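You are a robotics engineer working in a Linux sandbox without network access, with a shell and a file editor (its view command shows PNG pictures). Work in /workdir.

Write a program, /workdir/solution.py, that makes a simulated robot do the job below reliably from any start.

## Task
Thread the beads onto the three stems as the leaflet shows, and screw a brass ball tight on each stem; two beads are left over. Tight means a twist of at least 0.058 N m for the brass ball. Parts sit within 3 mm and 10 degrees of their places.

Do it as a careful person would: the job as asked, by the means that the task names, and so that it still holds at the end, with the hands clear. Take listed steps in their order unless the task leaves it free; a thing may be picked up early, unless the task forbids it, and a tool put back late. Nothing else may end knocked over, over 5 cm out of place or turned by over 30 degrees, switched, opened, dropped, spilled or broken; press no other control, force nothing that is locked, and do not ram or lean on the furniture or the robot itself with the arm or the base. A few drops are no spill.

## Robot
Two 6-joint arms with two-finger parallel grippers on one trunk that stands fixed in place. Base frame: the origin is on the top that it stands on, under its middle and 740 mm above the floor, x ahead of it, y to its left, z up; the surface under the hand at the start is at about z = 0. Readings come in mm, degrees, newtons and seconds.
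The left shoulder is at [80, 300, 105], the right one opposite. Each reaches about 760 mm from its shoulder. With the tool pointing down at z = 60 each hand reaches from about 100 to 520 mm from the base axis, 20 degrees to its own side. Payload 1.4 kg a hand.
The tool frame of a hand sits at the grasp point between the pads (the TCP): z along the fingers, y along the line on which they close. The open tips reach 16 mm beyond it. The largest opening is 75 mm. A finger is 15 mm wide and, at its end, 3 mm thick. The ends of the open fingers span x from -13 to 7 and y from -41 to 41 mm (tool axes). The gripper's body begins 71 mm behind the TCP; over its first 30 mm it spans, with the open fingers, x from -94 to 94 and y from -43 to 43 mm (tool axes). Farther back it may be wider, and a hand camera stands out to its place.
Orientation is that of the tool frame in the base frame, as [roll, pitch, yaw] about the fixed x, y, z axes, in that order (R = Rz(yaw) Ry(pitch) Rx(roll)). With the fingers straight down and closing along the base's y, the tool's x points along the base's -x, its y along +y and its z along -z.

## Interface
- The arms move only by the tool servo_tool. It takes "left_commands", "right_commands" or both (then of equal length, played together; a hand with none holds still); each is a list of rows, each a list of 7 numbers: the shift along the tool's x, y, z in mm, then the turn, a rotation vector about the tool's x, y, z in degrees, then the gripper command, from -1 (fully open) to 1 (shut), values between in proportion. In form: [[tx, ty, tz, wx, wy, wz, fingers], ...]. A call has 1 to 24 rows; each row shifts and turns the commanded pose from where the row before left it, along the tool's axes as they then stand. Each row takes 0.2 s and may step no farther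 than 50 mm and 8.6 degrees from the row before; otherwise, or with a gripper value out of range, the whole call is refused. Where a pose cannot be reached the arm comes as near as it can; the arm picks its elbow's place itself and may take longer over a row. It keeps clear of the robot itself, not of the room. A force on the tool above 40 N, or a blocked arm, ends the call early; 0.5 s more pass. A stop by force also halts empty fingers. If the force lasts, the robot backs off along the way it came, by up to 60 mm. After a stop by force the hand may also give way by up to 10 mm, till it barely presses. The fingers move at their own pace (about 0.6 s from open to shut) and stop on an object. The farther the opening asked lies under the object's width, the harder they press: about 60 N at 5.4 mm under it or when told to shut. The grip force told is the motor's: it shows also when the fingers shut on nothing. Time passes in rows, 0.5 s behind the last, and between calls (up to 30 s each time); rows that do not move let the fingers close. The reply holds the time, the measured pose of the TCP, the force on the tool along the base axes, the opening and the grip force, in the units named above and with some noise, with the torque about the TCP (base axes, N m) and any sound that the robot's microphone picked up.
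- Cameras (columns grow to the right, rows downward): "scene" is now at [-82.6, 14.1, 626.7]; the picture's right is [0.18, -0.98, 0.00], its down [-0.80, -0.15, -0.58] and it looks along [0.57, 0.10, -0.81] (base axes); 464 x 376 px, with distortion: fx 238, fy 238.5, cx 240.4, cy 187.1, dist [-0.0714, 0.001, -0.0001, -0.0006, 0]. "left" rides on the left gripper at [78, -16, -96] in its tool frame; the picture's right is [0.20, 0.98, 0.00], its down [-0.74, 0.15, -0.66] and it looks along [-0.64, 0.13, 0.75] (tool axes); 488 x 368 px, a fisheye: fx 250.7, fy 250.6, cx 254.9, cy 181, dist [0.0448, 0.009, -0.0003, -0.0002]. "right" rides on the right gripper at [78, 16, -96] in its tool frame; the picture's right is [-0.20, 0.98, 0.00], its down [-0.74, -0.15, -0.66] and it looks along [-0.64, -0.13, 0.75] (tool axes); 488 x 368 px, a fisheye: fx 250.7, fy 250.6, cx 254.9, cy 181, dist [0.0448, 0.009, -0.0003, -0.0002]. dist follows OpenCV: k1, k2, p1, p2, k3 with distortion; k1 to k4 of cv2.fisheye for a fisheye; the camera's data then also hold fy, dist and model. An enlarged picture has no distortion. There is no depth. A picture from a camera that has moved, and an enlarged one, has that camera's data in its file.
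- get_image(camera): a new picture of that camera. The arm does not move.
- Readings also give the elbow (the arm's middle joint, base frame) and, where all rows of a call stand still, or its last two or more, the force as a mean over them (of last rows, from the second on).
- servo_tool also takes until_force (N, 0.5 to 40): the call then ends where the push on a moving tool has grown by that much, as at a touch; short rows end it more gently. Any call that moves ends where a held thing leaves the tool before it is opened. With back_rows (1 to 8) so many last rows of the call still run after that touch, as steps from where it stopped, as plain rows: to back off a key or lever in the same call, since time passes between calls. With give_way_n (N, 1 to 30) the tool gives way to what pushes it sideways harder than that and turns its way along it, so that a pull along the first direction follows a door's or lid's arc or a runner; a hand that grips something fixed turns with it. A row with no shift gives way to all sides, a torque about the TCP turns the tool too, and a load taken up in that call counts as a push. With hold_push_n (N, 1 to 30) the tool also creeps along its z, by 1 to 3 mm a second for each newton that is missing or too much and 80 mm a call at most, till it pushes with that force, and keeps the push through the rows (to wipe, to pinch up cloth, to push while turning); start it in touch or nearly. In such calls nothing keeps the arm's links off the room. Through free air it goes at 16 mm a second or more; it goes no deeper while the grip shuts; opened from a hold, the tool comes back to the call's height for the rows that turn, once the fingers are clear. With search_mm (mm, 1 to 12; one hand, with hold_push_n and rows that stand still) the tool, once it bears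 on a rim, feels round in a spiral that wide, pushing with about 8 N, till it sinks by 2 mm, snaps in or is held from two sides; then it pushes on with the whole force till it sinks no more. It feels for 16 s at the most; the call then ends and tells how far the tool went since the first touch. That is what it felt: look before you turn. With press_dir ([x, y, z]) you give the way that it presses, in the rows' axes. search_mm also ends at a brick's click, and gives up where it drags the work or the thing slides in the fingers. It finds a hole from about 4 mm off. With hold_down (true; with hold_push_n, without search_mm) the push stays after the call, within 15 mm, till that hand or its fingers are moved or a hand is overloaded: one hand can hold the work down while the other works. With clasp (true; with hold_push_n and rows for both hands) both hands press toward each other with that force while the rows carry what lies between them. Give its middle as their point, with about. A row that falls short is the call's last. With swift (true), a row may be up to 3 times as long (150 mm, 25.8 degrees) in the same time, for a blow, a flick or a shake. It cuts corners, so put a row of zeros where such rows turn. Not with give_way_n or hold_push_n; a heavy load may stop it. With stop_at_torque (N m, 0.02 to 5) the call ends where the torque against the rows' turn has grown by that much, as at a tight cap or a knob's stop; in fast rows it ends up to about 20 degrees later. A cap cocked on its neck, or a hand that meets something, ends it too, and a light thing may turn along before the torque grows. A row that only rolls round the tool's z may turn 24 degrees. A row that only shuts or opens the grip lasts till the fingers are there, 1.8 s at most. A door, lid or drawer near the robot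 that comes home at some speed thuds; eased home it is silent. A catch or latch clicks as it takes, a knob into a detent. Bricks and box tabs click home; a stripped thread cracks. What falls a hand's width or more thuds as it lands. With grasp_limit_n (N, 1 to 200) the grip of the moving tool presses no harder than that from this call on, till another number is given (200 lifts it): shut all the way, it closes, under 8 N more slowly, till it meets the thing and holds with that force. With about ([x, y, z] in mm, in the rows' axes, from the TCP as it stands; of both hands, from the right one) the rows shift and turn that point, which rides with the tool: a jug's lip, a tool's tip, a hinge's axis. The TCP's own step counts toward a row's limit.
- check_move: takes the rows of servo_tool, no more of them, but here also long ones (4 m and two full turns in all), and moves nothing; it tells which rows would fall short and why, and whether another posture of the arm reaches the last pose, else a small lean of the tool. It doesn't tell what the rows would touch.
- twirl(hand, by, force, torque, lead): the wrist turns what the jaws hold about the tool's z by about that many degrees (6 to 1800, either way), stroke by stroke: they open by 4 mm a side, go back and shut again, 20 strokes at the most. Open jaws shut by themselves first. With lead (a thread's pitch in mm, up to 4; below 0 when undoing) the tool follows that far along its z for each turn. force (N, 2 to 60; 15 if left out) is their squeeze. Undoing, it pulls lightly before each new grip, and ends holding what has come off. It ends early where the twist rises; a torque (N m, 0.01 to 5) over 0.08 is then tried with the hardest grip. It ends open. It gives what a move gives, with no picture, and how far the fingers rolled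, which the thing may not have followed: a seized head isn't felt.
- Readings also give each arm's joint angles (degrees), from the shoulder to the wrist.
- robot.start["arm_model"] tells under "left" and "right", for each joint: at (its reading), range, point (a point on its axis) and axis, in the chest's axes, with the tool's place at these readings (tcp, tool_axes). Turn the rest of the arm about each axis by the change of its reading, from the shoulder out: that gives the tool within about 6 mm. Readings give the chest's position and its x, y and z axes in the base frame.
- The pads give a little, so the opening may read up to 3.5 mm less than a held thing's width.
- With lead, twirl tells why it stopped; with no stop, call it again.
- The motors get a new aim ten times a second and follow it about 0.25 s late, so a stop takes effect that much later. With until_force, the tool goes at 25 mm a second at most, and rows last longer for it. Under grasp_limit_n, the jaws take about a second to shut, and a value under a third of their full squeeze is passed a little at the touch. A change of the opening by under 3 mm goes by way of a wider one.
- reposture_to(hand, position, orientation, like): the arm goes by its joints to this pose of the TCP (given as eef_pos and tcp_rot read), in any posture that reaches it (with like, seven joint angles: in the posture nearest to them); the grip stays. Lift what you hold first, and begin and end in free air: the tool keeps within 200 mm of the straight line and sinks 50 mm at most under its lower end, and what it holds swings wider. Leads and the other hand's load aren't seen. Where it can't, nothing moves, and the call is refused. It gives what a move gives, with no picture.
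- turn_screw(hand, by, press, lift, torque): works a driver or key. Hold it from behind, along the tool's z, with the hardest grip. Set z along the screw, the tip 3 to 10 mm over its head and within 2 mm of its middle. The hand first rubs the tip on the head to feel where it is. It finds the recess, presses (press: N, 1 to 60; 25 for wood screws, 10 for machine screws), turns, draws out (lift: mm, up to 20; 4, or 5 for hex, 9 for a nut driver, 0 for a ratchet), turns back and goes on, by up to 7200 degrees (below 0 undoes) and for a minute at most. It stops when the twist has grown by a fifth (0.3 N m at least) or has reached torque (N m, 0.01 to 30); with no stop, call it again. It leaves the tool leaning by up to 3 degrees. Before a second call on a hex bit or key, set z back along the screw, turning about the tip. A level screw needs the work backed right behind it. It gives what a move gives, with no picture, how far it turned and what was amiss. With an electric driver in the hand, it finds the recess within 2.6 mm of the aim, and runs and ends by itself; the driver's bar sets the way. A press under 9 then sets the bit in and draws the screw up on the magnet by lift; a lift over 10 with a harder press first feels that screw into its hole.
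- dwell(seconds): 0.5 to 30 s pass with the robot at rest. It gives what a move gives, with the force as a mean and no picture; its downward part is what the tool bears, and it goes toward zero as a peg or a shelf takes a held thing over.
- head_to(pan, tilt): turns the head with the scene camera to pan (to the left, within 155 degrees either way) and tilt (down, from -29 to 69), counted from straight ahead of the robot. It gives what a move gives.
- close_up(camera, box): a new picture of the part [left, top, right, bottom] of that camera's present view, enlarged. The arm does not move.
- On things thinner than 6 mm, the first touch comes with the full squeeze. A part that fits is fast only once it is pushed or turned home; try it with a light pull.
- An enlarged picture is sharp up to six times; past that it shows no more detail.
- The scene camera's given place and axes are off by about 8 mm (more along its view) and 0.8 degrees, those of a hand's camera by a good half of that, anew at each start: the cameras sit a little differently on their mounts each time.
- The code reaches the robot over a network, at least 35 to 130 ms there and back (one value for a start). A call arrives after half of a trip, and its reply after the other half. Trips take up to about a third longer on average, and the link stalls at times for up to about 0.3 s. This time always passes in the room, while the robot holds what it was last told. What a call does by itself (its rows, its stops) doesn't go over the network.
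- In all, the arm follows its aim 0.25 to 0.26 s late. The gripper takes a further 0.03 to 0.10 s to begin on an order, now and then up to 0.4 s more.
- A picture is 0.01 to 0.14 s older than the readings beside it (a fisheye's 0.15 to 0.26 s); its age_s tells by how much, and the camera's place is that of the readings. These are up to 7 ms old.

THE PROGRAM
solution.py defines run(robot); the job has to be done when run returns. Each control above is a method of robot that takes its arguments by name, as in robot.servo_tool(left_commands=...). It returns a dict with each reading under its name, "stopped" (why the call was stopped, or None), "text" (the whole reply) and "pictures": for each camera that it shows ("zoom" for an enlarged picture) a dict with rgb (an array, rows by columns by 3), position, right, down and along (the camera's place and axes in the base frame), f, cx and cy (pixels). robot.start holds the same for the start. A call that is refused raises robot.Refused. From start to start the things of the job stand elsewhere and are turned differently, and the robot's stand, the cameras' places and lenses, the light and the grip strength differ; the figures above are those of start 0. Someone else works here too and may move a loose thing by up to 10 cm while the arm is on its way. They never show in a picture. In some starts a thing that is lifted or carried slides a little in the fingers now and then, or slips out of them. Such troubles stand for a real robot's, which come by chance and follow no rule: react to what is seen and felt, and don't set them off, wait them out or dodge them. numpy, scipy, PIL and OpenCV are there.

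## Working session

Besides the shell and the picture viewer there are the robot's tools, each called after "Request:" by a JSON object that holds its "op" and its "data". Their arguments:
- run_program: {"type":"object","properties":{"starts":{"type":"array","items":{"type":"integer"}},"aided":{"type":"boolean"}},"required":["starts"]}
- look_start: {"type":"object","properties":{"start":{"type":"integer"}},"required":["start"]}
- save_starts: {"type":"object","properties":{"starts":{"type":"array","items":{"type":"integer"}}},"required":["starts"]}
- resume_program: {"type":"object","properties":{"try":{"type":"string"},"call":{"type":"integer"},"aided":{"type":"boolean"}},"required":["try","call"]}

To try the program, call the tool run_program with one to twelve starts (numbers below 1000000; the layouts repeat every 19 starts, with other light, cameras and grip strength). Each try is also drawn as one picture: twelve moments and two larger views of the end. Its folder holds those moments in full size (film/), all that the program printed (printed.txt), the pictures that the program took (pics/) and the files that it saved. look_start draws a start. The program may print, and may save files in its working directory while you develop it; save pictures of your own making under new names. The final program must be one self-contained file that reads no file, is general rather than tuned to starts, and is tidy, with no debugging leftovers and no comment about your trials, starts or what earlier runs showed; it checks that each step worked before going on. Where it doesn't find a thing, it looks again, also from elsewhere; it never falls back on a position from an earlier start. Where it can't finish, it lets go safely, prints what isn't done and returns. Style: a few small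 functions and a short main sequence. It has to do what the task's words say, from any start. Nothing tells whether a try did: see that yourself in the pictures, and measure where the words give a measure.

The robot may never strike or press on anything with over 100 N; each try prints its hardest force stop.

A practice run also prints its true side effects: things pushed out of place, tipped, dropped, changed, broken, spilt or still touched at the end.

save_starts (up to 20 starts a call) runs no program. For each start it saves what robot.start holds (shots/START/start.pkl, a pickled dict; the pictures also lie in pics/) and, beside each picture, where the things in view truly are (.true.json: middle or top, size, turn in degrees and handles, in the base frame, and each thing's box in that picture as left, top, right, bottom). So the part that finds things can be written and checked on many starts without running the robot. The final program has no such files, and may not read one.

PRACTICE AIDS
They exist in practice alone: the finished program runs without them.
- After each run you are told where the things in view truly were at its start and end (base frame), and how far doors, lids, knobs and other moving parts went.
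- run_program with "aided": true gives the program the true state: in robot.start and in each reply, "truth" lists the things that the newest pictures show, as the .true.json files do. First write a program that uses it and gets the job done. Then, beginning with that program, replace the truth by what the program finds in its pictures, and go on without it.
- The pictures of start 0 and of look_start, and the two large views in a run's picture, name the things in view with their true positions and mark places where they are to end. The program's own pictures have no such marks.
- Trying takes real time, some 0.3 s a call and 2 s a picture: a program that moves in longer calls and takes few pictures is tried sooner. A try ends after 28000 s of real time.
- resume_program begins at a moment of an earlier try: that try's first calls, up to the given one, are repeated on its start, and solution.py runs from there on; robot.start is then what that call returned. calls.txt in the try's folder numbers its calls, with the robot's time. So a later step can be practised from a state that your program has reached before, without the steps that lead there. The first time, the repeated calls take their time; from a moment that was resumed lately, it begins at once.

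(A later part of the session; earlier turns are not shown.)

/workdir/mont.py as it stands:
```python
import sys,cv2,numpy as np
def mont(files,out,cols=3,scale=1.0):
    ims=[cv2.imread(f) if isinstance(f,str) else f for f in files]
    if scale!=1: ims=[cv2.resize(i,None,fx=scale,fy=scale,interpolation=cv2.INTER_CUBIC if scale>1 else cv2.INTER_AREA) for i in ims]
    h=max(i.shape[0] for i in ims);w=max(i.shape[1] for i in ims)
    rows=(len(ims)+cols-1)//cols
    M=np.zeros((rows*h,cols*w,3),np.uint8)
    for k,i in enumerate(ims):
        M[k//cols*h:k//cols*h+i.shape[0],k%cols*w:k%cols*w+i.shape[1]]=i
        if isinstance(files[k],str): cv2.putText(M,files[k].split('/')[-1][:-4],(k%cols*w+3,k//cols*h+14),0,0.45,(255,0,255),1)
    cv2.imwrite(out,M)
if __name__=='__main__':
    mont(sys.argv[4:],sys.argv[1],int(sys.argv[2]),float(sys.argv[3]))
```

```bash
cd /workdir; ls runs; python3 mont.py v/a.png 4 1.0 runs/0{04..15}_*/pics/001_zoom.png;  python3 mont.py v/b.png 4 1.0 runs/0{04..15}_*/pics/002_zoom.png
```

```text
002_start1
003_start0
004_start1
004_start11
004_start13
004_start14
004_start15
004_start18
004_start2
004_start3
004_start4
004_start5
004_start7
004_start9[ WARN:0@0.066] global loadsave.cpp:275 findDecoder imread_('runs/005_*/pics/001_zoom.png'): can't open/read file: check file path/integrity
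[ WARN:0@0.066] global loadsave.cpp:275 findDecoder imread_('runs/006_*/pics/001_zoom.png'): can't open/read file: check file path/integrity
[ WARN:0@0.066] global loadsave.cpp:275 findDecoder imread_('runs/007_*/pics/001_zoom.png'): can't open/read file: check file path/integrity
[ WARN:0@0.066] global loadsave.cpp:275 findDecoder imread_('runs/008_*/pics/001_zoom.png'): can't open/read file: check file path/integrity
[ WARN:0@0.066] global loadsave.cpp:275 findDecoder imread_('runs/009_*/pics/001_zoom.png'): can't open/read file: check file path/integrity
[ WARN:0@0.066] global loadsave.cpp:275 findDecoder imread_('runs/010_*/pics/001_zoom.png'): can't open/read file: check file path/integrity
[ WARN:0@0.066] global loadsave.cpp:275 findDecoder imread_('runs/011_*/pics/001_zoom.png'): can't open/read file: check file path/integrity
[ WARN:0@0.066] global loadsave.cpp:275 findDecoder imread_('runs/012_*/pics/001_zoom.png'): can't open/read file: check file path/integrity
[ WARN:0@0.066] global loadsave.cpp:275 findDecoder imread_('runs/013_*/pics/001_zoom.png'): can't open/read file: check file path/integrity
[ WARN:0@0.066] global loadsave.cpp:275 findDecoder imread_('runs/014_*/pics/001_zoom.png'): can't open/read file: check file path/integrity
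[ WARN:0@0.066] global loadsave.cpp:275 findDecoder imread_('runs/015_*/pics/001_zoom.png'): can't open/read file: check file path/integrity
Traceback (most recent call last):
  File "/workdir/mont.py", line 13, in <module>
    mont(sys.argv[4:],sys.argv[1],int(sys.argv[2]),float(sys.argv[3]))
    ~~~~^^^^^^^^^^^^^^^^^^^^^^^^^^^^^^^^^^^^^^^^^^^^^^^^^^^^^^^^^^^^^^
  File "/workdir/mont.py", line 5, in mont
    h=max(i.shape[0] for i in ims);w=max(i.shape[1] for i in ims)
  File "/workdir/mont.py", line 5, in <genexpr>
    h=max(i.shape[0] for i in ims);w=max(i.shape[1] for i in ims)
          ^^^^^^^
AttributeError: 'NoneType' object has no attribute 'shape'
[ WARN:0@0.067] global loadsave.cpp:275 findDecoder imread_('runs/005_*/pics/002_zoom.png'): can't open/read file: check file path/integrity
[ WARN:0@0.067] global loadsave.cpp:275 findDecoder imread_('runs/006_*/pics/002_zoom.png'): can't open/read file: check file path/integrity
[ WARN:0@0.067] global loadsave.cpp:275 findDecoder imread_('runs/007_*/pics/002_zoom.png'): can't open/read file: check file path/integrity
[ WARN:0@0.067] global loadsave.cpp:275 findDecoder imread_('runs/008_*/pics/002_zoom.png'): can't open/read file: check file path/integrity
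[ WARN:0@0.067] global loadsave.cpp:275 findDecoder imread_('runs/009_*/pics/002_zoom.png'): can't open/read file: check file path/integrity
[ WARN:0@0.067] global loadsave.cpp:275 findDecoder imread_('runs/010_*/pics/002_zoom.png'): can't open/read file: check file path/integrity
[ WARN:0@0.067] global loadsave.cpp:275 findDecoder imread_('runs/011_*/pics/002_zoom.png'): can't open/read file: check file path/integrity
[ WARN:0@0.067] global loadsave.cpp:275 findDecoder imread_('runs/012_*/pics/002_zoom.png'): can't open/read file: check file path/integrity
[ WARN:0@0.067] global loadsave.cpp:275 findDecoder imread_('runs/013_*/pics/002_zoom.png'): can't open/read file: check file path/integrity
[ WARN:0@0.067] global loadsave.cpp:275 findDecoder imread_('runs/014_*/pics/002_zoom.png'): can't open/read file: check file path/integrity
[ WARN:0@0.067] global loadsave.cpp:275 findDecoder imread_('runs/015_*/pics/002_zoom.png'): can't open/read file: check file path/integrity
Traceback (most recent call last):
  File "/workdir/mont.py", line 13, in <module>
    mont(sys.argv[4:],sys.argv[1],int(sys.argv[2]),float(sys.argv[3]))
    ~~~~^^^^^^^^^^^^^^^^^^^^^^^^^^^^^^^^^^^^^^^^^^^^^^^^^^^^^^^^^^^^^^
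  File "/workdir/mont.py", line 5, in mont
    h=max(i.shape[0] for i in ims);w=max(i.shape[1] for i in ims)
  File "/workdir/mont.py", line 5, in <genexpr>
    h=max(i.shape[0] for i in ims);w=max(i.shape[1] for i in ims)
          ^^^^^^^
AttributeError: 'NoneType' object has no attribute 'shape'
```

```bash
cd /workdir; python3 mont.py v/a.png 4 1.0 runs/004_*/pics/001_zoom.png;  python3 mont.py v/b.png 4 1.0 runs/004_*/pics/002_zoom.png; ls -d runs/004_*
```

```text
runs/004_start1
runs/004_start11
runs/004_start13
runs/004_start14
runs/004_start15
runs/004_start18
runs/004_start2
runs/004_start3
runs/004_start4
runs/004_start5
runs/004_start7
runs/004_start9
```

View /workdir/v/a.png

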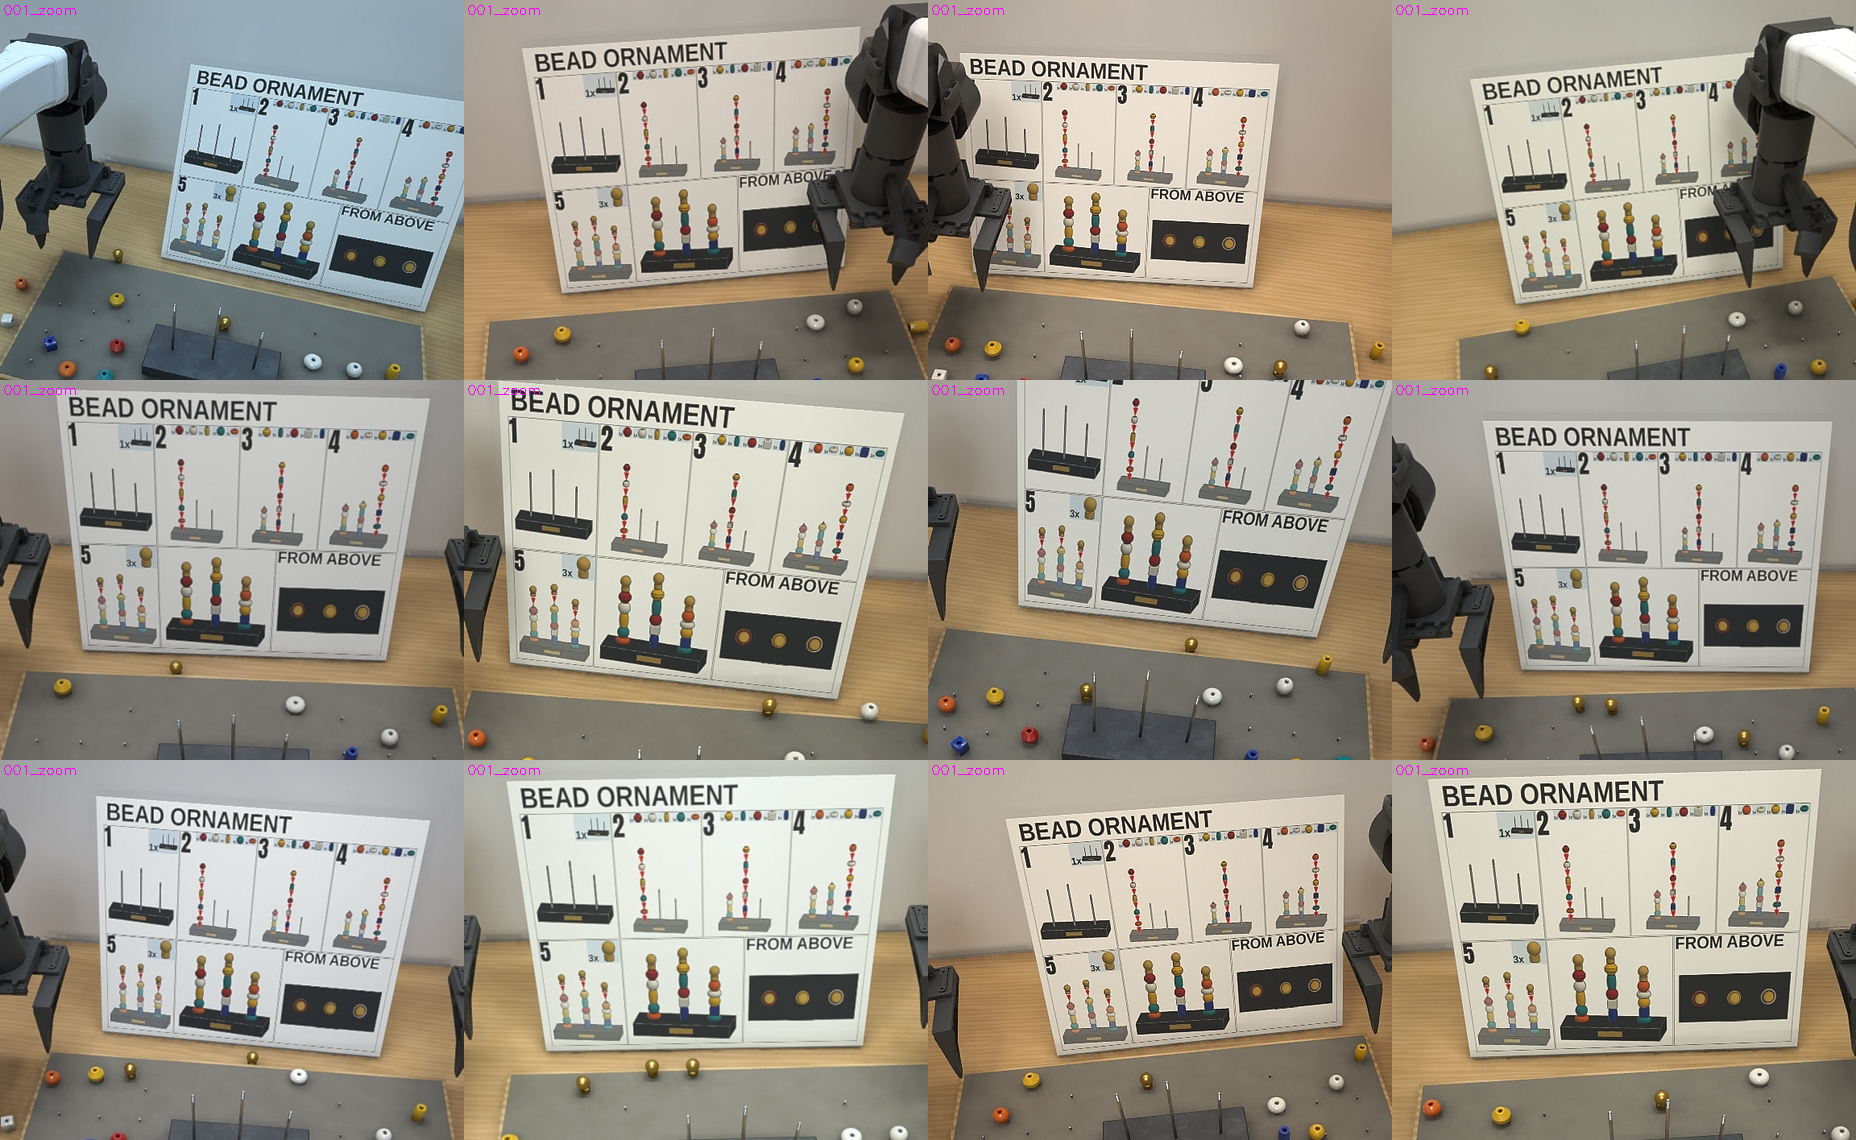

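View /workdir/v/b.png

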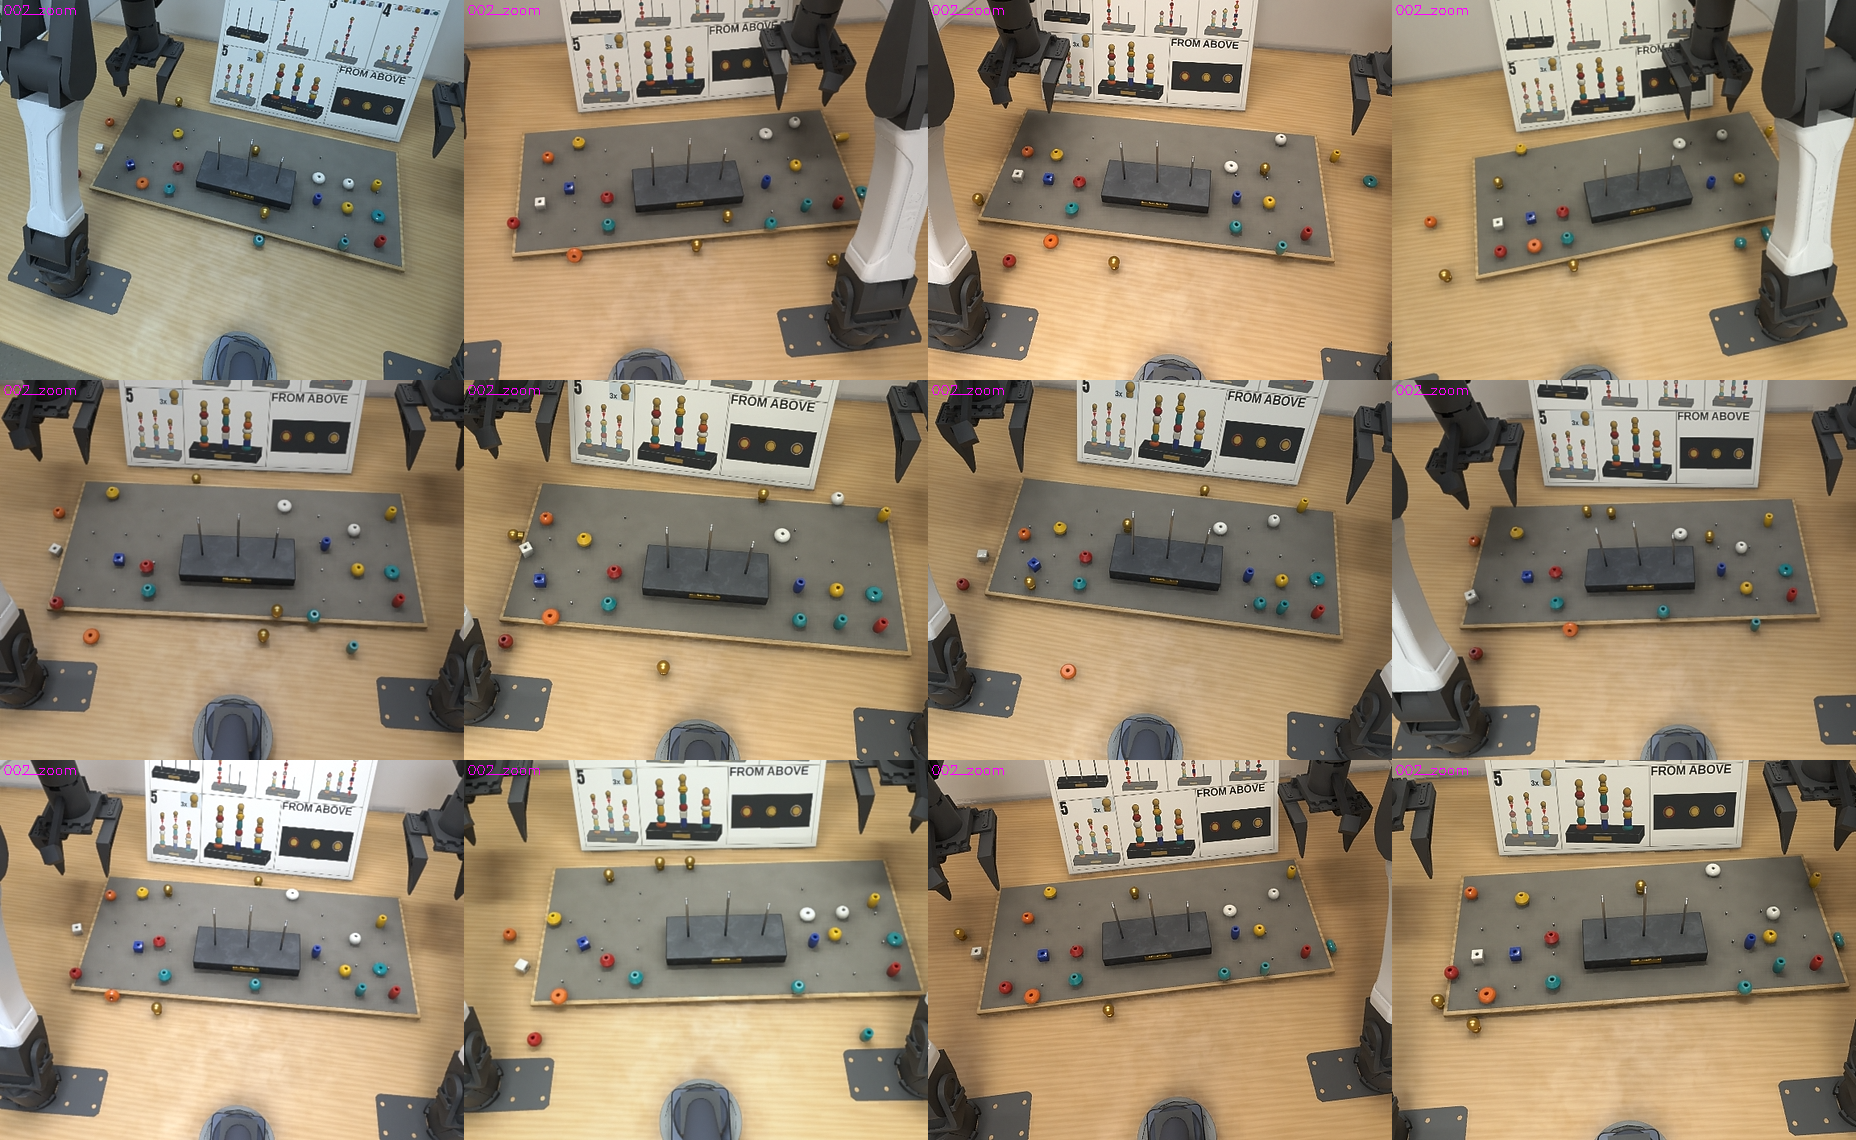

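```bash
cd /workdir; cat > kin.py <<'E'
import numpy as np,pickle
from scipy.spatial.transform import Rotation as Rot
from scipy.optimize import least_squares
class Kin:
    def __init__(s,m,chest=(0,0,105)):
        use=[0,1,3,4,5,6]
        s.at=np.array(m['at'])[use]; s.axis=np.array(m['axis'])[use]; s.axis/=np.linalg.norm(s.axis,axis=1)[:,None]
        s.point=np.array(m['point'])[use]+chest; s.range=np.array(m['range'])[use]
        s.tcp=np.array(m['tcp'])+chest; s.R=Rot.from_matrix(np.array(m['tool_axes']).T).as_matrix()
    def fk(s,q):
        R=np.eye(3);t=np.zeros(3);ax=[];pt=[]
        for a,p,d in zip(s.axis,s.point,np.radians(q-s.at)):
            ax.append(R@a);pt.append(R@p+t)
            r=Rot.from_rotvec(a*d).as_matrix()
            t=t+R@(p-r@p);R=R@r
        return R@s.tcp+t,R@s.R,np.array(ax),np.array(pt)
    def ik(s,p,R,q0=None):
        q=s.at.copy() if q0 is None else q0.copy()
        for i in range(60):
            P,Q,ax,pt=s.fk(q)
            e=np.r_[p-P,200*Rot.from_matrix(R@Q.T).as_rotvec()]
            if np.abs(e).max()<0.01: break
            J=np.vstack([np.cross(ax,P-pt).T,200*ax.T])
            d=np.degrees(np.linalg.solve(J.T@J+25*np.eye(6),J.T@e))
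            q=q+d*min(1,25/np.abs(d).max())
        return q,np.abs(e).max()
DOWN=np.diag([-1.,1,-1])
def pose(yaw,lean=0):
    return Rot.from_euler('z',yaw,degrees=True).as_matrix()@Rot.from_euler('y',-lean,degrees=True).as_matrix()@DOWN
if __name__=='__main__':
    d=pickle.load(open('shots/0/start.pkl','rb'))
    K=Kin(d['arm_model']['left'])
    np.set_printoptions(precision=1,suppress=True)
    for r in (90,120,160,200,250,300,350,400,450,500,530,560):
        print(r,end=': ')
        for z in (10,60,130,150,170,190,210):
            q,e=K.ik(np.array([60+r,300,z]),DOWN)
            print(f'z{z}',q[1:4].round(0),'' if e<1 else 'X',end=' ')
        print()
E
python3 kin.py
```

```text
90: z10 [-28. 152.  56.]  z60 [-31. 142.  69.]  z130 [-31. 126.  85.]  z150 [-30. 121.  89.]  z170 [-29. 116.  93.]  z190 [-27. 110.  97.]  z210 [-26. 104. 101.]  
120: z10 [-19. 147.  52.]  z60 [-23. 138.  65.]  z130 [-24. 122.  82.]  z150 [-23. 117.  86.]  z170 [-22. 112.  90.]  z190 [-21. 107.  95.]  z210 [-20. 101.  99.]  
160: z10 [ -9. 140.  49.]  z60 [-13. 131.  62.]  z130 [-15. 116.  79.]  z150 [-15. 112.  83.]  z170 [-14. 106.  87.]  z190 [-13. 101.  92.]  z210 [-12.  95.  96.]  
200: z10 [  0. 132.  48.]  z60 [ -4. 124.  61.]  z130 [ -6. 109.  77.]  z150 [ -6. 105.  81.]  z170 [-5. 99. 86.]  z190 [-4. 94. 90.]  z210 [-3. 88. 95.]  
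250: z10 [ 11. 120.  49.]  z60 [  7. 112.  61.]  z130 [ 5. 99. 77.]  z150 [ 5. 94. 81.]  z170 [ 6. 89. 86.]  z190 [ 6. 83. 91.]  z210 [ 8. 77. 96.]  
300: z10 [ 21. 107.  52.]  z60 [ 17. 100.  63.]  z130 [16. 85. 79.]  z150 [16. 80. 83.]  z170 [17. 75. 88.]  z190 [18. 68. 93.]  z210 [20. 61. 99.]  
350: z10 [31. 92. 57.]  z60 [28. 84. 68.]  z130 [28. 68. 84.]  z150 [29. 62. 89.]  z170 [31. 55. 94.]  z190 [ 33.  46. 101.]  z210 [ 38.  33. 109.]  
400: z10 [42. 73. 65.]  z60 [41. 64. 75.]  z130 [44. 42. 94.]  z150 [ 48.  30. 102.]  z170 [ 63.  -5. 121.] X z190 [ 46.  27. 107.] X z210 [ 44.  27. 109.] X 
450: z10 [57. 46. 77.]  z60 [61. 27. 92.]  z130 [54. 27. 99.] X z150 [ 52.  27. 100.] X z170 [ 51.  27. 102.] X z190 [ 49.  27. 104.] X z210 [ 47.  27. 105.] X 
500: z10 [66. 31. 83.] X z60 [63. 27. 90.] X z130 [57. 27. 96.] X z150 [55. 27. 97.] X z170 [53. 27. 99.] X z190 [ 51.  27. 101.] X z210 [ 50.  27. 102.] X 
530: z10 [68. 28. 83.] X z60 [64. 27. 88.] X z130 [58. 27. 94.] X z150 [56. 27. 96.] X z170 [54. 27. 97.] X z190 [53. 27. 99.] X z210 [ 51.  27. 100.] X 
560: z10 [69. 27. 83.] X z60 [65. 27. 87.] X z130 [59. 27. 93.] X z150 [57. 27. 94.] X z170 [56. 27. 96.] X z190 [54. 27. 97.] X z210 [53. 27. 99.] X 
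```

```bash
cd /workdir; cat > solution.py <<'E'
import numpy as np, cv2, pickle, time, os
from scipy.spatial.transform import Rotation as Rot
np.set_printoptions(precision=2,suppress=True,linewidth=200)
def run(robot):
    print(os.getcwd(), os.listdir('.'), [a for a in dir(robot) if not a.startswith('_')])
    def S(rows,tag='',**k):
        t=time.time()
        r=robot.servo_tool(left_commands=rows,**k)
        print(tag,r['time'],r['left_eef_pos'],r['left_tcp_rot'],r['left_ft_force'],r['left_joint angles'],r['left_width'],list(r['pictures']),round(time.time()-t,2))
        return r
    r=S([[0,0,0,0,0,0,-1]],'zero')
    print(r['text']); print(r.keys())
    for i in range(3): S([[0,0,0,0,0,0,-1]]*2,'zero')
    S([[25,-25,0,0,0,0,-1]]*4,'big')
    for i in range(2): S([[0,0,0,0,0,0,-1]]*2,'zero')
    for ax in range(3):
        for d in (1,1,1,1,1,1,-1,-1,-1,-1,-1,-1,-1,-1):
            row=[0,0,0,0,0,0,-1];row[ax]=d
            S([row],f'ax{ax} {d}')
    r=robot.check_move(left_commands=[[0,0,-100,0,0,0,-1]]);print(r['text'])
    r=robot.dwell(seconds=2);print(r['text'])
E
```

```text
(no output)
```

Request:
{"op": "run_program", "data": {"starts": [0]}}

```text
start 0: the program ran to its end; ended at 42 s after 51 calls; force stops 0; side effects: none; picture: runs/005_start0/film.png
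truly, at the start (base frame, mm): orange disc bead middle [255.0, 145.0, 18.0], turned -90.0 degrees; teal round bead middle [179.0, -167.0, 9.0], turned 103.0 degrees; yellow barrel bead middle [449.0, -285.0, 25.0], turned 148.0 degrees; white round bead middle [398.0, -245.0, 21.0], turned -123.0 degrees; red double-cone bead middle [294.0, 108.0, 22.0], turned -169.0 degrees; blue barrel bead middle [308.0, -180.0, 25.0], turned -90.0 degrees; white cube bead middle [312.0, 286.0, 8.0], turned 131.0 degrees; red round bead middle [231.0, 204.0, 21.0], turned -177.0 degrees; teal barrel bead middle [225.0, -233.0, 25.0], turned 24.0 degrees; yellow double-cone bead middle [394.0, 156.0, 22.0], turned 9.0 degrees; teal disc bead middle [343.0, -275.0, 18.0], turned -115.0 degrees; blue cube bead middle [335.0, 176.0, 20.0], turned -101.0 degrees; yellow round bead middle [278.0, -237.0, 21.0], turned 23.0 degrees; white disc bead middle [361.0, -180.0, 18.0], turned -90.0 degrees; orange round bead middle [363.0, 241.0, 21.0], turned -86.0 degrees; brass ball middle [188.0, -47.0, 13.0], turned 0.0 degrees
truly, at the end (base frame, mm): orange disc bead middle [255.0, 145.0, 18.0], turned -90.0 degrees; teal round bead middle [179.0, -167.0, 9.0], turned 103.0 degrees; yellow barrel bead middle [449.0, -285.0, 25.0], turned 148.0 degrees; white round bead middle [398.0, -245.0, 21.0], turned -123.0 degrees; red double-cone bead middle [294.0, 108.0, 22.0], turned -169.0 degrees; blue barrel bead middle [308.0, -180.0, 25.0], turned -90.0 degrees; white cube bead middle [312.0, 286.0, 8.0], turned 131.0 degrees; red round bead middle [231.0, 204.0, 21.0], turned -177.0 degrees; teal barrel bead middle [225.0, -233.0, 25.0], turned 24.0 degrees; yellow double-cone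 bead middle [394.0, 156.0, 22.0], turned 9.0 degrees; teal disc bead middle [343.0, -275.0, 18.0], turned -115.0 degrees; blue cube bead middle [335.0, 176.0, 20.0], turned -101.0 degrees; yellow round bead middle [278.0, -237.0, 21.0], turned 23.0 degrees; white disc bead middle [361.0, -180.0, 18.0], turned -90.0 degrees; orange round bead middle [363.0, 241.0, 21.0], turned -86.0 degrees; brass ball middle [188.0, -47.0, 13.0], turned 0.0 degrees
.2] [20.1, 6.9, 0.0, 100.0, 73.9, 88.8, 20.4] 75.0 [] 0.65
ax2 1 31.8 [297.3, 193.0, 113.5] [-179.1, -1.0, -179.8] [-2.2, 2.5, 0.8] [20.2, 6.9, 0.0, 100.0, 73.7, 88.8, 20.4] 75.0 [] 0.66
ax2 1 32.6 [298.1, 192.7, 113.2] [-179.0, -0.8, -179.8] [0.4, 2.1, 1.8] [20.2, 6.9, 0.0, 100.1, 73.5, 88.8, 20.4] 75.0 [] 1.56
ax2 1 33.4 [298.5, 192.5, 113.1] [-179.0, -0.7, -179.8] [-0.2, 1.3, 0.9] [20.2, 6.9, 0.0, 100.1, 73.4, 88.8, 20.4] 75.0 [] 0.89
ax2 -1 34.1 [298.6, 192.4, 113.5] [-179.0, -0.7, -179.8] [-0.6, 2.4, 0.5] [20.2, 6.9, 0.0, 100.1, 73.3, 88.8, 20.4] 75.0 [] 0.66
ax2 -1 34.9 [298.5, 192.4, 113.5] [-179.0, -0.7, -179.8] [-1.4, 1.0, -0.1] [20.2, 6.9, 0.0, 100.1, 73.3, 88.8, 20.4] 75.0 [] 0.78
ax2 -1 35.7 [298.5, 192.4, 113.6] [-179.0, -0.7, -179.8] [-1.4, 2.3, -0.1] [20.2, 6.9, 0.0, 100.1, 73.3, 88.8, 20.4] 75.0 [] 0.65
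ax2 -1 36.5 [298.4, 192.4, 113.6] [-179.0, -0.7, -179.8] [-2.1, 1.1, -0.3] [20.2, 6.9, 0.0, 100.0, 73.4, 88.8, 20.4] 75.0 [] 0.64
ax2 -1 37.2 [298.3, 192.4, 113.7] [-179.0, -0.7, -179.8] [-3.2, 2.2, -1.3] [20.2, 6.9, 0.0, 100.0, 73.4, 88.8, 20.4] 75.0 [] 0.78
ax2 -1 38.0 [298.2, 192.4, 113.7] [-179.0, -0.7, -179.8] [-2.2, 2.0, -2.2] [20.2, 6.9, 0.0, 100.0, 73.4, 88.8, 20.4] 75.0 [] 1.36
ax2 -1 38.8 [298.1, 192.4, 113.8] [-179.0, -0.8, -179.8] [-3.9, 3.0, -2.4] [20.2, 6.9, 0.0, 100.0, 73.5, 88.8, 20.4] 75.0 [] 0.72
ax2 -1 39.6 [298.0, 192.2, 113.7] [-179.1, -0.8, -179.9] [-4.7, 2.9, -3.1] [20.2, 6.9, 0.0, 100.0, 73.6, 88.8, 20.4] 75.0 [] 0.81
left hand would fall short: row 1 (row 1: joint 4 at its end (1 is at the shoulder); short by 41.0 mm and 0.0 degrees; no clear posture reaches the last pose from here; it does with the tool turned by [0.0, -15.0, 0.0] degrees about the base axes)
time: 42.2
left_eef_pos: [298.1, 192.1, 113.9]
left_tcp_rot: [-179.1, -0.8, -179.9]
left_ft_force: [-4.3, 2.9, -2.9]
left_mean force: [-4.22, 2.54, -3.44]
left_ft_torque: [-0.06, -0.09, -0.08]
left_width: 75.0
left_grip_force: 0.0
left_joint angles: [20.2, 6.9, 0.0, 99.9, 73.6, 88.8, 20.4]
left_elbow: [108.6, 282.1, 365.5]
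right_eef_pos: [398.7, -293.7, 121.2]
right_tcp_rot: [179.2, -1.0, 179.5]
right_ft_force: [0.2, 0.1, -0.1]
right_mean force: [-0.09, 0.07, -0.11]
right_ft_torque: [-0.01, 0.03, 0.0]
right_width: 75.1
right_grip_force: 0.0
right_joint angles: [0.6, 25.9, 0.0, 73.7, 81.4, 89.2, 1.1]
right_elbow: [193.0, -297.9, 344.8]
chest position: [-0.2, 0.0, 104.9]
chest axes: [[1.0, 0.0, 0.0], [0.0, 1.0, 0.0], [0.0, 0.0, 1.0]]
head pan, tilt: [10.3, 54.5]
```

```bash
cd /workdir; cat runs/005*/printed.txt; ls runs/005*/pics | wc -l
```

```text
/workdir/runs/005_start0 ['.link', 'solution.py', 'printed.txt', 'pics'] ['Refused', 'start']
zero 0.8 [397.4, 292.6, 112.6] [-179.2, -0.7, -179.7] [-0.2, 0.1, 1.0] [0.7, 25.1, 0.0, 76.8, 78.7, 89.2, 1.1] 75.0 [] 0.8
time: 0.8
left_eef_pos: [397.4, 292.6, 112.6]
left_tcp_rot: [-179.2, -0.7, -179.7]
left_ft_force: [-0.2, 0.1, 1.0]
left_mean force: [0.21, 0.03, -0.25]
left_ft_torque: [-0.03, 0.01, -0.02]
left_width: 75.0
left_grip_force: 0.0
left_joint angles: [0.7, 25.1, 0.0, 76.8, 78.7, 89.2, 1.1]
left_elbow: [190.7, 297.6, 343.9]
right_eef_pos: [398.8, -293.6, 121.3]
right_tcp_rot: [179.2, -1.0, 179.5]
right_ft_force: [0.2, -1.0, 0.3]
right_mean force: [0.18, -0.01, 0.11]
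right_ft_torque: [-0.02, 0.01, 0.05]
right_width: 75.1
right_grip_force: 0.1
right_joint angles: [0.6, 25.9, 0.0, 73.7, 81.4, 89.2, 1.1]
right_elbow: [193.0, -297.9, 344.8]
left joints allow a turn about the tool's z of: [120.0, -120.0]
chest position: [-0.2, 0.0, 104.9]
chest axes: [[1.0, 0.0, 0.0], [0.0, 1.0, 0.0], [0.0, 0.0, 1.0]]
head pan, tilt: [10.3, 54.5]
dict_keys(['stopped', 'text', 'time', 'left_eef_pos', 'left_tcp_rot', 'left_ft_force', 'left_mean force', 'left_ft_torque', 'left_width', 'left_grip_force', 'left_joint angles', 'left_elbow', 'right_eef_pos', 'right_tcp_rot', 'right_ft_force', 'right_mean force', 'right_ft_torque', 'right_width', 'right_grip_force', 'right_joint angles', 'right_elbow', "left joints allow a turn about the tool's z of", 'chest position', 'chest axes', 'head pan, tilt', 'pictures'])
zero 1.7 [397.4, 292.6, 112.6] [-179.2, -0.7, -179.7] [-0.7, 0.4, -0.9] [0.7, 25.1, 0.0, 76.8, 78.7, 89.2, 1.1] 75.0 [] 0.83
zero 2.7 [397.4, 292.6, 112.6] [-179.2, -0.7, -179.7] [-0.3, -0.6, 0.2] [0.7, 25.1, 0.0, 76.8, 78.7, 89.2, 1.1] 75.0 [] 0.9
zero 3.7 [397.4, 292.6, 112.6] [-179.2, -0.7, -179.7] [0.5, 0.4, 0.2] [0.7, 25.1, 0.0, 76.8, 78.7, 89.2, 1.1] 75.0 [] 0.85
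big 5.1 [297.7, 193.9, 115.8] [-179.4, -1.9, 178.5] [5.5, -1.7, 3.0] [20.2, 7.9, 0.0, 98.6, 75.1, 88.8, 18.7] 75.0 [] 1.44
zero 6.0 [298.8, 191.8, 115.4] [-179.3, -1.5, 179.7] [6.6, -1.9, 2.4] [20.3, 7.8, 0.0, 98.7, 74.7, 88.8, 20.0] 75.0 [] 1.66
zero 7.0 [298.8, 191.8, 115.4] [-179.3, -1.5, 179.7] [7.2, -1.9, 2.9] [20.3, 7.8, 0.0, 98.7, 74.7, 88.8, 20.0] 75.0 [] 1.01
ax0 1 7.8 [298.4, 191.8, 115.2] [-179.3, -1.6, 179.8] [6.5, -2.3, 3.3] [20.3, 7.8, 0.0, 98.8, 74.7, 88.8, 20.1] 75.0 [] 0.88
ax0 1 8.6 [298.0, 192.0, 113.7] [-179.4, -1.7, 179.8] [7.3, -1.9, 2.4] [20.3, 7.8, 0.0, 99.1, 74.5, 88.8, 20.2] 75.0 [] 0.76
ax0 1 9.3 [296.3, 192.4, 113.6] [-179.4, -1.7, 179.9] [7.4, -1.3, 2.5] [20.3, 7.5, 0.0, 99.5, 74.4, 88.8, 20.2] 75.0 [] 0.82
ax0 1 10.1 [296.3, 192.3, 113.7] [-179.3, -1.7, 179.9] [7.4, -0.4, 2.5] [20.3, 7.4, 0.0, 99.5, 74.4, 88.8, 20.3] 75.0 [] 0.73
ax0 1 10.9 [295.3, 192.7, 114.2] [-179.3, -1.6, -180.0] [6.5, -1.3, 2.2] [20.4, 7.1, 0.0, 99.8, 74.4, 88.8, 20.3] 75.0 [] 1.5
ax0 1 11.7 [294.0, 193.1, 113.6] [-179.4, -1.7, -180.0] [7.6, -1.0, 3.2] [20.4, 6.9, 0.0, 100.2, 74.3, 88.8, 20.3] 75.0 [] 0.77
ax0 -1 12.4 [293.7, 193.1, 113.8] [-179.3, -1.7, -180.0] [6.1, -0.5, 2.4] [20.4, 6.8, 0.0, 100.3, 74.3, 88.8, 20.3] 75.0 [] 0.74
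ax0 -1 13.2 [293.7, 193.2, 113.7] [-179.3, -1.7, -180.0] [5.1, -0.9, 1.7] [20.4, 6.8, 0.0, 100.3, 74.3, 88.8, 20.3] 75.0 [] 0.78
ax0 -1 14.0 [293.7, 193.1, 113.7] [-179.3, -1.7, -180.0] [1.8, 0.2, 1.0] [20.4, 6.8, 0.0, 100.3, 74.3, 88.8, 20.3] 75.0 [] 0.78
ax0 -1 14.8 [293.7, 193.1, 113.7] [-179.3, -1.7, -180.0] [1.6, 0.2, 1.2] [20.4, 6.8, 0.0, 100.3, 74.3, 88.8, 20.3] 75.0 [] 0.93
ax0 -1 15.5 [293.8, 193.2, 113.7] [-179.3, -1.7, -180.0] [-0.6, 1.1, 0.0] [20.4, 6.8, 0.0, 100.3, 74.3, 88.8, 20.3] 75.0 [] 0.73
ax0 -1 16.3 [293.9, 193.3, 113.7] [-179.4, -1.7, -180.0] [-0.6, 1.0, -0.7] [20.3, 6.8, 0.0, 100.3, 74.3, 88.8, 20.3] 75.0 [] 1.38
ax0 -1 17.1 [294.1, 193.6, 113.7] [-179.4, -1.7, -179.9] [-2.5, 1.3, -1.6] [20.2, 6.8, 0.0, 100.2, 74.3, 88.8, 20.3] 75.0 [] 0.69
ax0 -1 17.9 [294.2, 193.6, 113.7] [-179.4, -1.7, -179.9] [-3.7, 1.4, -1.7] [20.2, 6.8, 0.0, 100.2, 74.3, 88.8, 20.3] 75.0 [] 0.79
ax1 1 18.6 [294.5, 194.1, 113.7] [-179.4, -1.7, -179.8] [-4.2, 1.7, -1.8] [20.2, 6.8, 0.0, 100.2, 74.3, 88.8, 20.3] 75.0 [] 0.77
ax1 1 19.4 [294.6, 194.4, 113.8] [-179.4, -1.6, -179.8] [-3.4, 0.3, -2.6] [20.1, 6.8, 0.0, 100.2, 74.3, 88.8, 20.3] 75.0 [] 0.7
ax1 1 20.2 [294.7, 194.4, 113.8] [-179.3, -1.6, -179.8] [-2.0, 0.9, -1.7] [20.1, 6.8, 0.0, 100.2, 74.3, 88.8, 20.3] 75.0 [] 0.73
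ax1 1 20.9 [294.8, 194.5, 113.9] [-179.3, -1.6, -179.8] [-2.8, 0.3, -2.2] [20.0, 6.8, 0.0, 100.2, 74.3, 88.8, 20.3] 75.0 [] 0.81
ax1 1 21.7 [294.8, 194.9, 113.9] [-179.3, -1.6, -179.7] [-1.8, -1.6, -1.4] [20.0, 6.8, 0.0, 100.2, 74.3, 88.8, 20.3] 75.0 [] 1.45
ax1 1 22.5 [295.2, 195.8, 113.8] [-179.3, -1.6, -179.5] [-2.2, -0.8, -1.7] [19.8, 6.8, 0.0, 100.2, 74.3, 88.8, 20.2] 75.0 [] 0.78
ax1 -1 23.3 [295.3, 195.9, 113.8] [-179.3, -1.6, -179.5] [-0.4, -0.9, -0.8] [19.7, 6.8, 0.0, 100.2, 74.3, 88.8, 20.2] 75.0 [] 0.66
ax1 -1 24.1 [295.3, 195.8, 113.9] [-179.3, -1.6, -179.5] [-2.9, -1.4, -0.5] [19.7, 6.8, 0.0, 100.1, 74.3, 88.8, 20.2] 75.0 [] 0.68
ax1 -1 24.8 [295.3, 195.7, 113.9] [-179.3, -1.6, -179.5] [-3.4, 1.4, -1.9] [19.8, 6.9, 0.0, 100.1, 74.3, 88.8, 20.3] 75.0 [] 0.7
ax1 -1 25.6 [295.3, 195.4, 113.9] [-179.3, -1.6, -179.6] [-3.4, 1.4, -2.0] [19.8, 6.9, 0.0, 100.1, 74.3, 88.8, 20.3] 75.0 [] 0.78
ax1 -1 26.4 [295.2, 194.4, 114.0] [-179.3, -1.6, -179.7] [-3.2, 1.4, -2.2] [20.0, 6.9, 0.0, 100.1, 74.3, 88.8, 20.3] 75.0 [] 0.76
ax1 -1 27.2 [295.2, 194.3, 114.0] [-179.3, -1.5, -179.7] [-3.8, 1.2, -2.1] [20.0, 6.9, 0.0, 100.1, 74.3, 88.8, 20.3] 75.0 [] 1.4
ax1 -1 27.9 [295.2, 194.0, 114.1] [-179.3, -1.5, -179.7] [-2.8, 2.9, -3.0] [20.1, 6.9, 0.0, 100.1, 74.3, 88.8, 20.3] 75.0 [] 0.79
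ax1 -1 28.7 [295.2, 193.9, 114.1] [-179.3, -1.5, -179.8] [-3.9, 2.8, -2.2] [20.1, 6.9, 0.0, 100.1, 74.3, 88.8, 20.3] 75.0 [] 0.77
ax2 1 29.5 [295.3, 193.8, 114.2] [-179.3, -1.5, -179.8] [-2.7, 3.6, -1.5] [20.1, 6.9, 0.0, 100.0, 74.2, 88.8, 20.4] 75.0 [] 0.73
ax2 1 30.3 [295.7, 193.5, 114.1] [-179.3, -1.4, -179.8] [-3.4, 3.2, -0.8] [20.1, 6.9, 0.0, 100.0, 74.1, 88.8, 20.4] 75.0 [] 0.66
ax2 1 31.0 [296.6, 193.4, 113.9] [-179.2, -1.2, -179.8] [-2.2, 2.6, -1.2] [20.1, 6.9, 0.0, 100.0, 73.9, 88.8, 20.4] 75.0 [] 0.65
ax2 1 31.8 [297.3, 193.0, 113.5] [-179.1, -1.0, -179.8] [-2.2, 2.5, 0.8] [20.2, 6.9, 0.0, 100.0, 73.7, 88.8, 20.4] 75.0 [] 0.66
ax2 1 32.6 [298.1, 192.7, 113.2] [-179.0, -0.8, -179.8] [0.4, 2.1, 1.8] [20.2, 6.9, 0.0, 100.1, 73.5, 88.8, 20.4] 75.0 [] 1.56
ax2 1 33.4 [298.5, 192.5, 113.1] [-179.0, -0.7, -179.8] [-0.2, 1.3, 0.9] [20.2, 6.9, 0.0, 100.1, 73.4, 88.8, 20.4] 75.0 [] 0.89
ax2 -1 34.1 [298.6, 192.4, 113.5] [-179.0, -0.7, -179.8] [-0.6, 2.4, 0.5] [20.2, 6.9, 0.0, 100.1, 73.3, 88.8, 20.4] 75.0 [] 0.66
ax2 -1 34.9 [298.5, 192.4, 113.5] [-179.0, -0.7, -179.8] [-1.4, 1.0, -0.1] [20.2, 6.9, 0.0, 100.1, 73.3, 88.8, 20.4] 75.0 [] 0.78
ax2 -1 35.7 [298.5, 192.4, 113.6] [-179.0, -0.7, -179.8] [-1.4, 2.3, -0.1] [20.2, 6.9, 0.0, 100.1, 73.3, 88.8, 20.4] 75.0 [] 0.65
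ax2 -1 36.5 [298.4, 192.4, 113.6] [-179.0, -0.7, -179.8] [-2.1, 1.1, -0.3] [20.2, 6.9, 0.0, 100.0, 73.4, 88.8, 20.4] 75.0 [] 0.64
ax2 -1 37.2 [298.3, 192.4, 113.7] [-179.0, -0.7, -179.8] [-3.2, 2.2, -1.3] [20.2, 6.9, 0.0, 100.0, 73.4, 88.8, 20.4] 75.0 [] 0.78
ax2 -1 38.0 [298.2, 192.4, 113.7] [-179.0, -0.7, -179.8] [-2.2, 2.0, -2.2] [20.2, 6.9, 0.0, 100.0, 73.4, 88.8, 20.4] 75.0 [] 1.36
ax2 -1 38.8 [298.1, 192.4, 113.8] [-179.0, -0.8, -179.8] [-3.9, 3.0, -2.4] [20.2, 6.9, 0.0, 100.0, 73.5, 88.8, 20.4] 75.0 [] 0.72
ax2 -1 39.6 [298.0, 192.2, 113.7] [-179.1, -0.8, -179.9] [-4.7, 2.9, -3.1] [20.2, 6.9, 0.0, 100.0, 73.6, 88.8, 20.4] 75.0 [] 0.81
left hand would fall short: row 1 (row 1: joint 4 at its end (1 is at the shoulder); short by 41.0 mm and 0.0 degrees; no clear posture reaches the last pose from here; it does with the tool turned by [0.0, -15.0, 0.0] degrees about the base axes)
time: 42.2
left_eef_pos: [298.1, 192.1, 113.9]
left_tcp_rot: [-179.1, -0.8, -179.9]
left_ft_force: [-4.3, 2.9, -2.9]
left_mean force: [-4.22, 2.54, -3.44]
left_ft_torque: [-0.06, -0.09, -0.08]
left_width: 75.0
left_grip_force: 0.0
left_joint angles: [20.2, 6.9, 0.0, 99.9, 73.6, 88.8, 20.4]
left_elbow: [108.6, 282.1, 365.5]
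right_eef_pos: [398.7, -293.7, 121.2]
right_tcp_rot: [179.2, -1.0, 179.5]
right_ft_force: [0.2, 0.1, -0.1]
right_mean force: [-0.09, 0.07, -0.11]
right_ft_torque: [-0.01, 0.03, 0.0]
right_width: 75.1
right_grip_force: 0.0
right_joint angles: [0.6, 25.9, 0.0, 73.7, 81.4, 89.2, 1.1]
right_elbow: [193.0, -297.9, 344.8]
chest position: [-0.2, 0.0, 104.9]
chest axes: [[1.0, 0.0, 0.0], [0.0, 1.0, 0.0], [0.0, 0.0, 1.0]]
head pan, tilt: [10.3, 54.5]
6
```

```bash
cd /workdir; cat > base.py <<'E'
import numpy as np, cv2, pickle, time, os
from scipy.spatial.transform import Rotation as Rot
np.set_printoptions(precision=2,suppress=True,linewidth=200)
DOWN=np.diag([-1.,1,-1])
def rot(axis,deg): return Rot.from_rotvec(np.radians(deg)*np.asarray(axis,float)).as_matrix()
def pose(yaw,lean=0): return rot([0,0,1],yaw)@rot([0,1,0],-lean)@DOWN
class Kin:
    def __init__(s,m,chest=(0,0,105)):
        use=[0,1,3,4,5,6]
        s.at=np.array(m['at'])[use]; s.axis=np.array(m['axis'])[use]; s.axis/=np.linalg.norm(s.axis,axis=1)[:,None]
        s.point=np.array(m['point'])[use]+chest; s.range=np.array(m['range'])[use]
        s.tcp=np.array(m['tcp'])+chest; s.R=Rot.from_matrix(np.array(m['tool_axes']).T).as_matrix()
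    def fk(s,q):
        R=np.eye(3);t=np.zeros(3);ax=[];pt=[]
        for a,p,d in zip(s.axis,s.point,np.radians(q-s.at)):
            ax.append(R@a);pt.append(R@p+t)
            r=cv2.Rodrigues(a*d)[0]
            t=t+R@(p-r@p);R=R@r
        return R@s.tcp+t,R@s.R,np.array(ax),np.array(pt)
    def ik(s,p,R,q0=None):
        q=s.at.copy() if q0 is None else q0.copy()
        for i in range(60):
            P,Q,ax,pt=s.fk(q)
            e=np.r_[p-P,200*Rot.from_matrix(R@Q.T).as_rotvec()]
            if np.abs(e).max()<0.002: break
            J=np.vstack([np.cross(ax,P-pt).T,200*ax.T])
            d=np.degrees(np.linalg.solve(J.T@J+25*np.eye(6),J.T@e))
            q=q+d*min(1,25/np.abs(d).max())
        return q,np.abs(e).max()
LOG=[]
class Arm:
    def __init__(s,robot,side):
        s.robot=robot;s.side=side;s.kin=Kin(robot.start['arm_model'][side]);s.read(robot.start)
        s.cp,s.cR=s.p.copy(),s.R.copy();s.grip=-1
    def read(s,r):
        s.r=r
        s.p=np.array(r[s.side+'_eef_pos']);s.R=Rot.from_euler('xyz',r[s.side+'_tcp_rot'],degrees=True).as_matrix()
        s.qr=np.array(r[s.side+'_joint angles'])[[0,1,3,4,5,6]]
        s.q=s.kin.ik(s.p,s.R,s.qr)[0];s.width=r[s.side+'_width'];s.force=np.array(r[s.side+'_ft_force'])
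    def rows(s,poses):
        rows=[]
        for p,R in poses:
            rv=Rot.from_matrix(s.cR.T@R).as_rotvec(degrees=True)
            n=max(1,int(np.ceil(max(np.linalg.norm(p-s.cp)/45,np.linalg.norm(rv)/8))))
            d=(p-s.cp)/n;dR=Rot.from_rotvec(rv/n,degrees=True).as_matrix()
            for i in range(n):
                rows.append([*map(float,s.cR.T@d),*map(float,rv/n),float(s.grip)])
                s.cp=s.cp+d;s.cR=s.cR@dR
        return rows
    def play(s,poses,**k):
        rows=s.rows(poses)
        for i in range(0,len(rows),24):
            r=s.robot.servo_tool(**{s.side+'_commands':rows[i:i+24]},**k)
            s.read(r)
            if r['stopped']:
                print('stopped',r['stopped']);s.cp,s.cR=s.p.copy(),s.R.copy();break
        s.qc=s.kin.ik(s.cp,s.cR,s.q)[0]
        return r
    def go(s,p,R,wait=1,**k):
        return s.play([(np.array(p,float),R)]*(1+wait),**k)
    def goq(s,qs,**k): return s.play([s.kin.fk(q)[:2] for q in qs],**k)
def project(p,X):
    d=np.asarray(X,float)-p['position']
    x,y,z=d@p['right'],d@p['down'],d@p['along']
    if p.get('model')=='fisheye':
        r=np.hypot(x,y);th=np.arctan2(r,z);k=p['dist']
        s=th*(1+k[0]*th**2+k[1]*th**4+k[2]*th**6+k[3]*th**8)/np.maximum(r,1e-9)
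        x,y=x*s,y*s
    else:
        x,y=x/z,y/z
        if 'dist' in p:
            r=x*x+y*y;k=p['dist'];s=1+k[0]*r+k[1]*r*r;x,y=x*s,y*s
    return np.stack([p['cx']+p['f']*x,p['cy']+p.get('fy',p['f'])*y],-1)
def zoom(robot,cam,u,w):
    h=w*0.76
    r=robot.close_up(camera=cam,box=[int(round(v)) for v in (u[0]-w,u[1]-h,u[0]+w,u[1]+h)])
    return r
E
cat base.py > solution.py; cat >> solution.py <<'E'
def run(robot):
    A=Arm(robot,'left')
    A.go([300,200,130],pose(-30,15),3)
    q0=A.qc.copy();D=[]
    # triangle on all joints
    seq=[0.25*i for i in range(1,9)]+[2-0.25*i for i in range(1,17)]+[-2+0.25*i for i in range(1,17)]
    for v in seq:
        A.goq([q0+v*np.array([1,1,-1,1,1,1])])
        print(v,A.qc-q0,A.q-q0,A.q-A.qr,A.force)
    t=time.time()
    A.go([270,60,190],pose(-45,25),2)
    r=robot.get_image(camera='left');print(time.time()-t,r['text'])
    p=r['pictures']['left']
    for X,w in (([308,10,130],42),([308,-45,140],42),([308,-45,60],100)):
        t=time.time();r=zoom(robot,'left',project(p,X),w);print(time.time()-t,r['text'],{k:v for k,v in r['pictures']['zoom'].items() if k!='rgb'})
    A.go([150,40,150],pose(-60,20),2)
    A.go([170,10,60],pose(-70,30),2)
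    r=robot.get_image(camera='left');p=r['pictures']['left']
    for X,w in (([188,-47,13],50),([179,-167,9],42)):
        r=zoom(robot,'left',project(p,X),w)
    robot.get_image(camera='scene')
E
```

```text
(no output)
```

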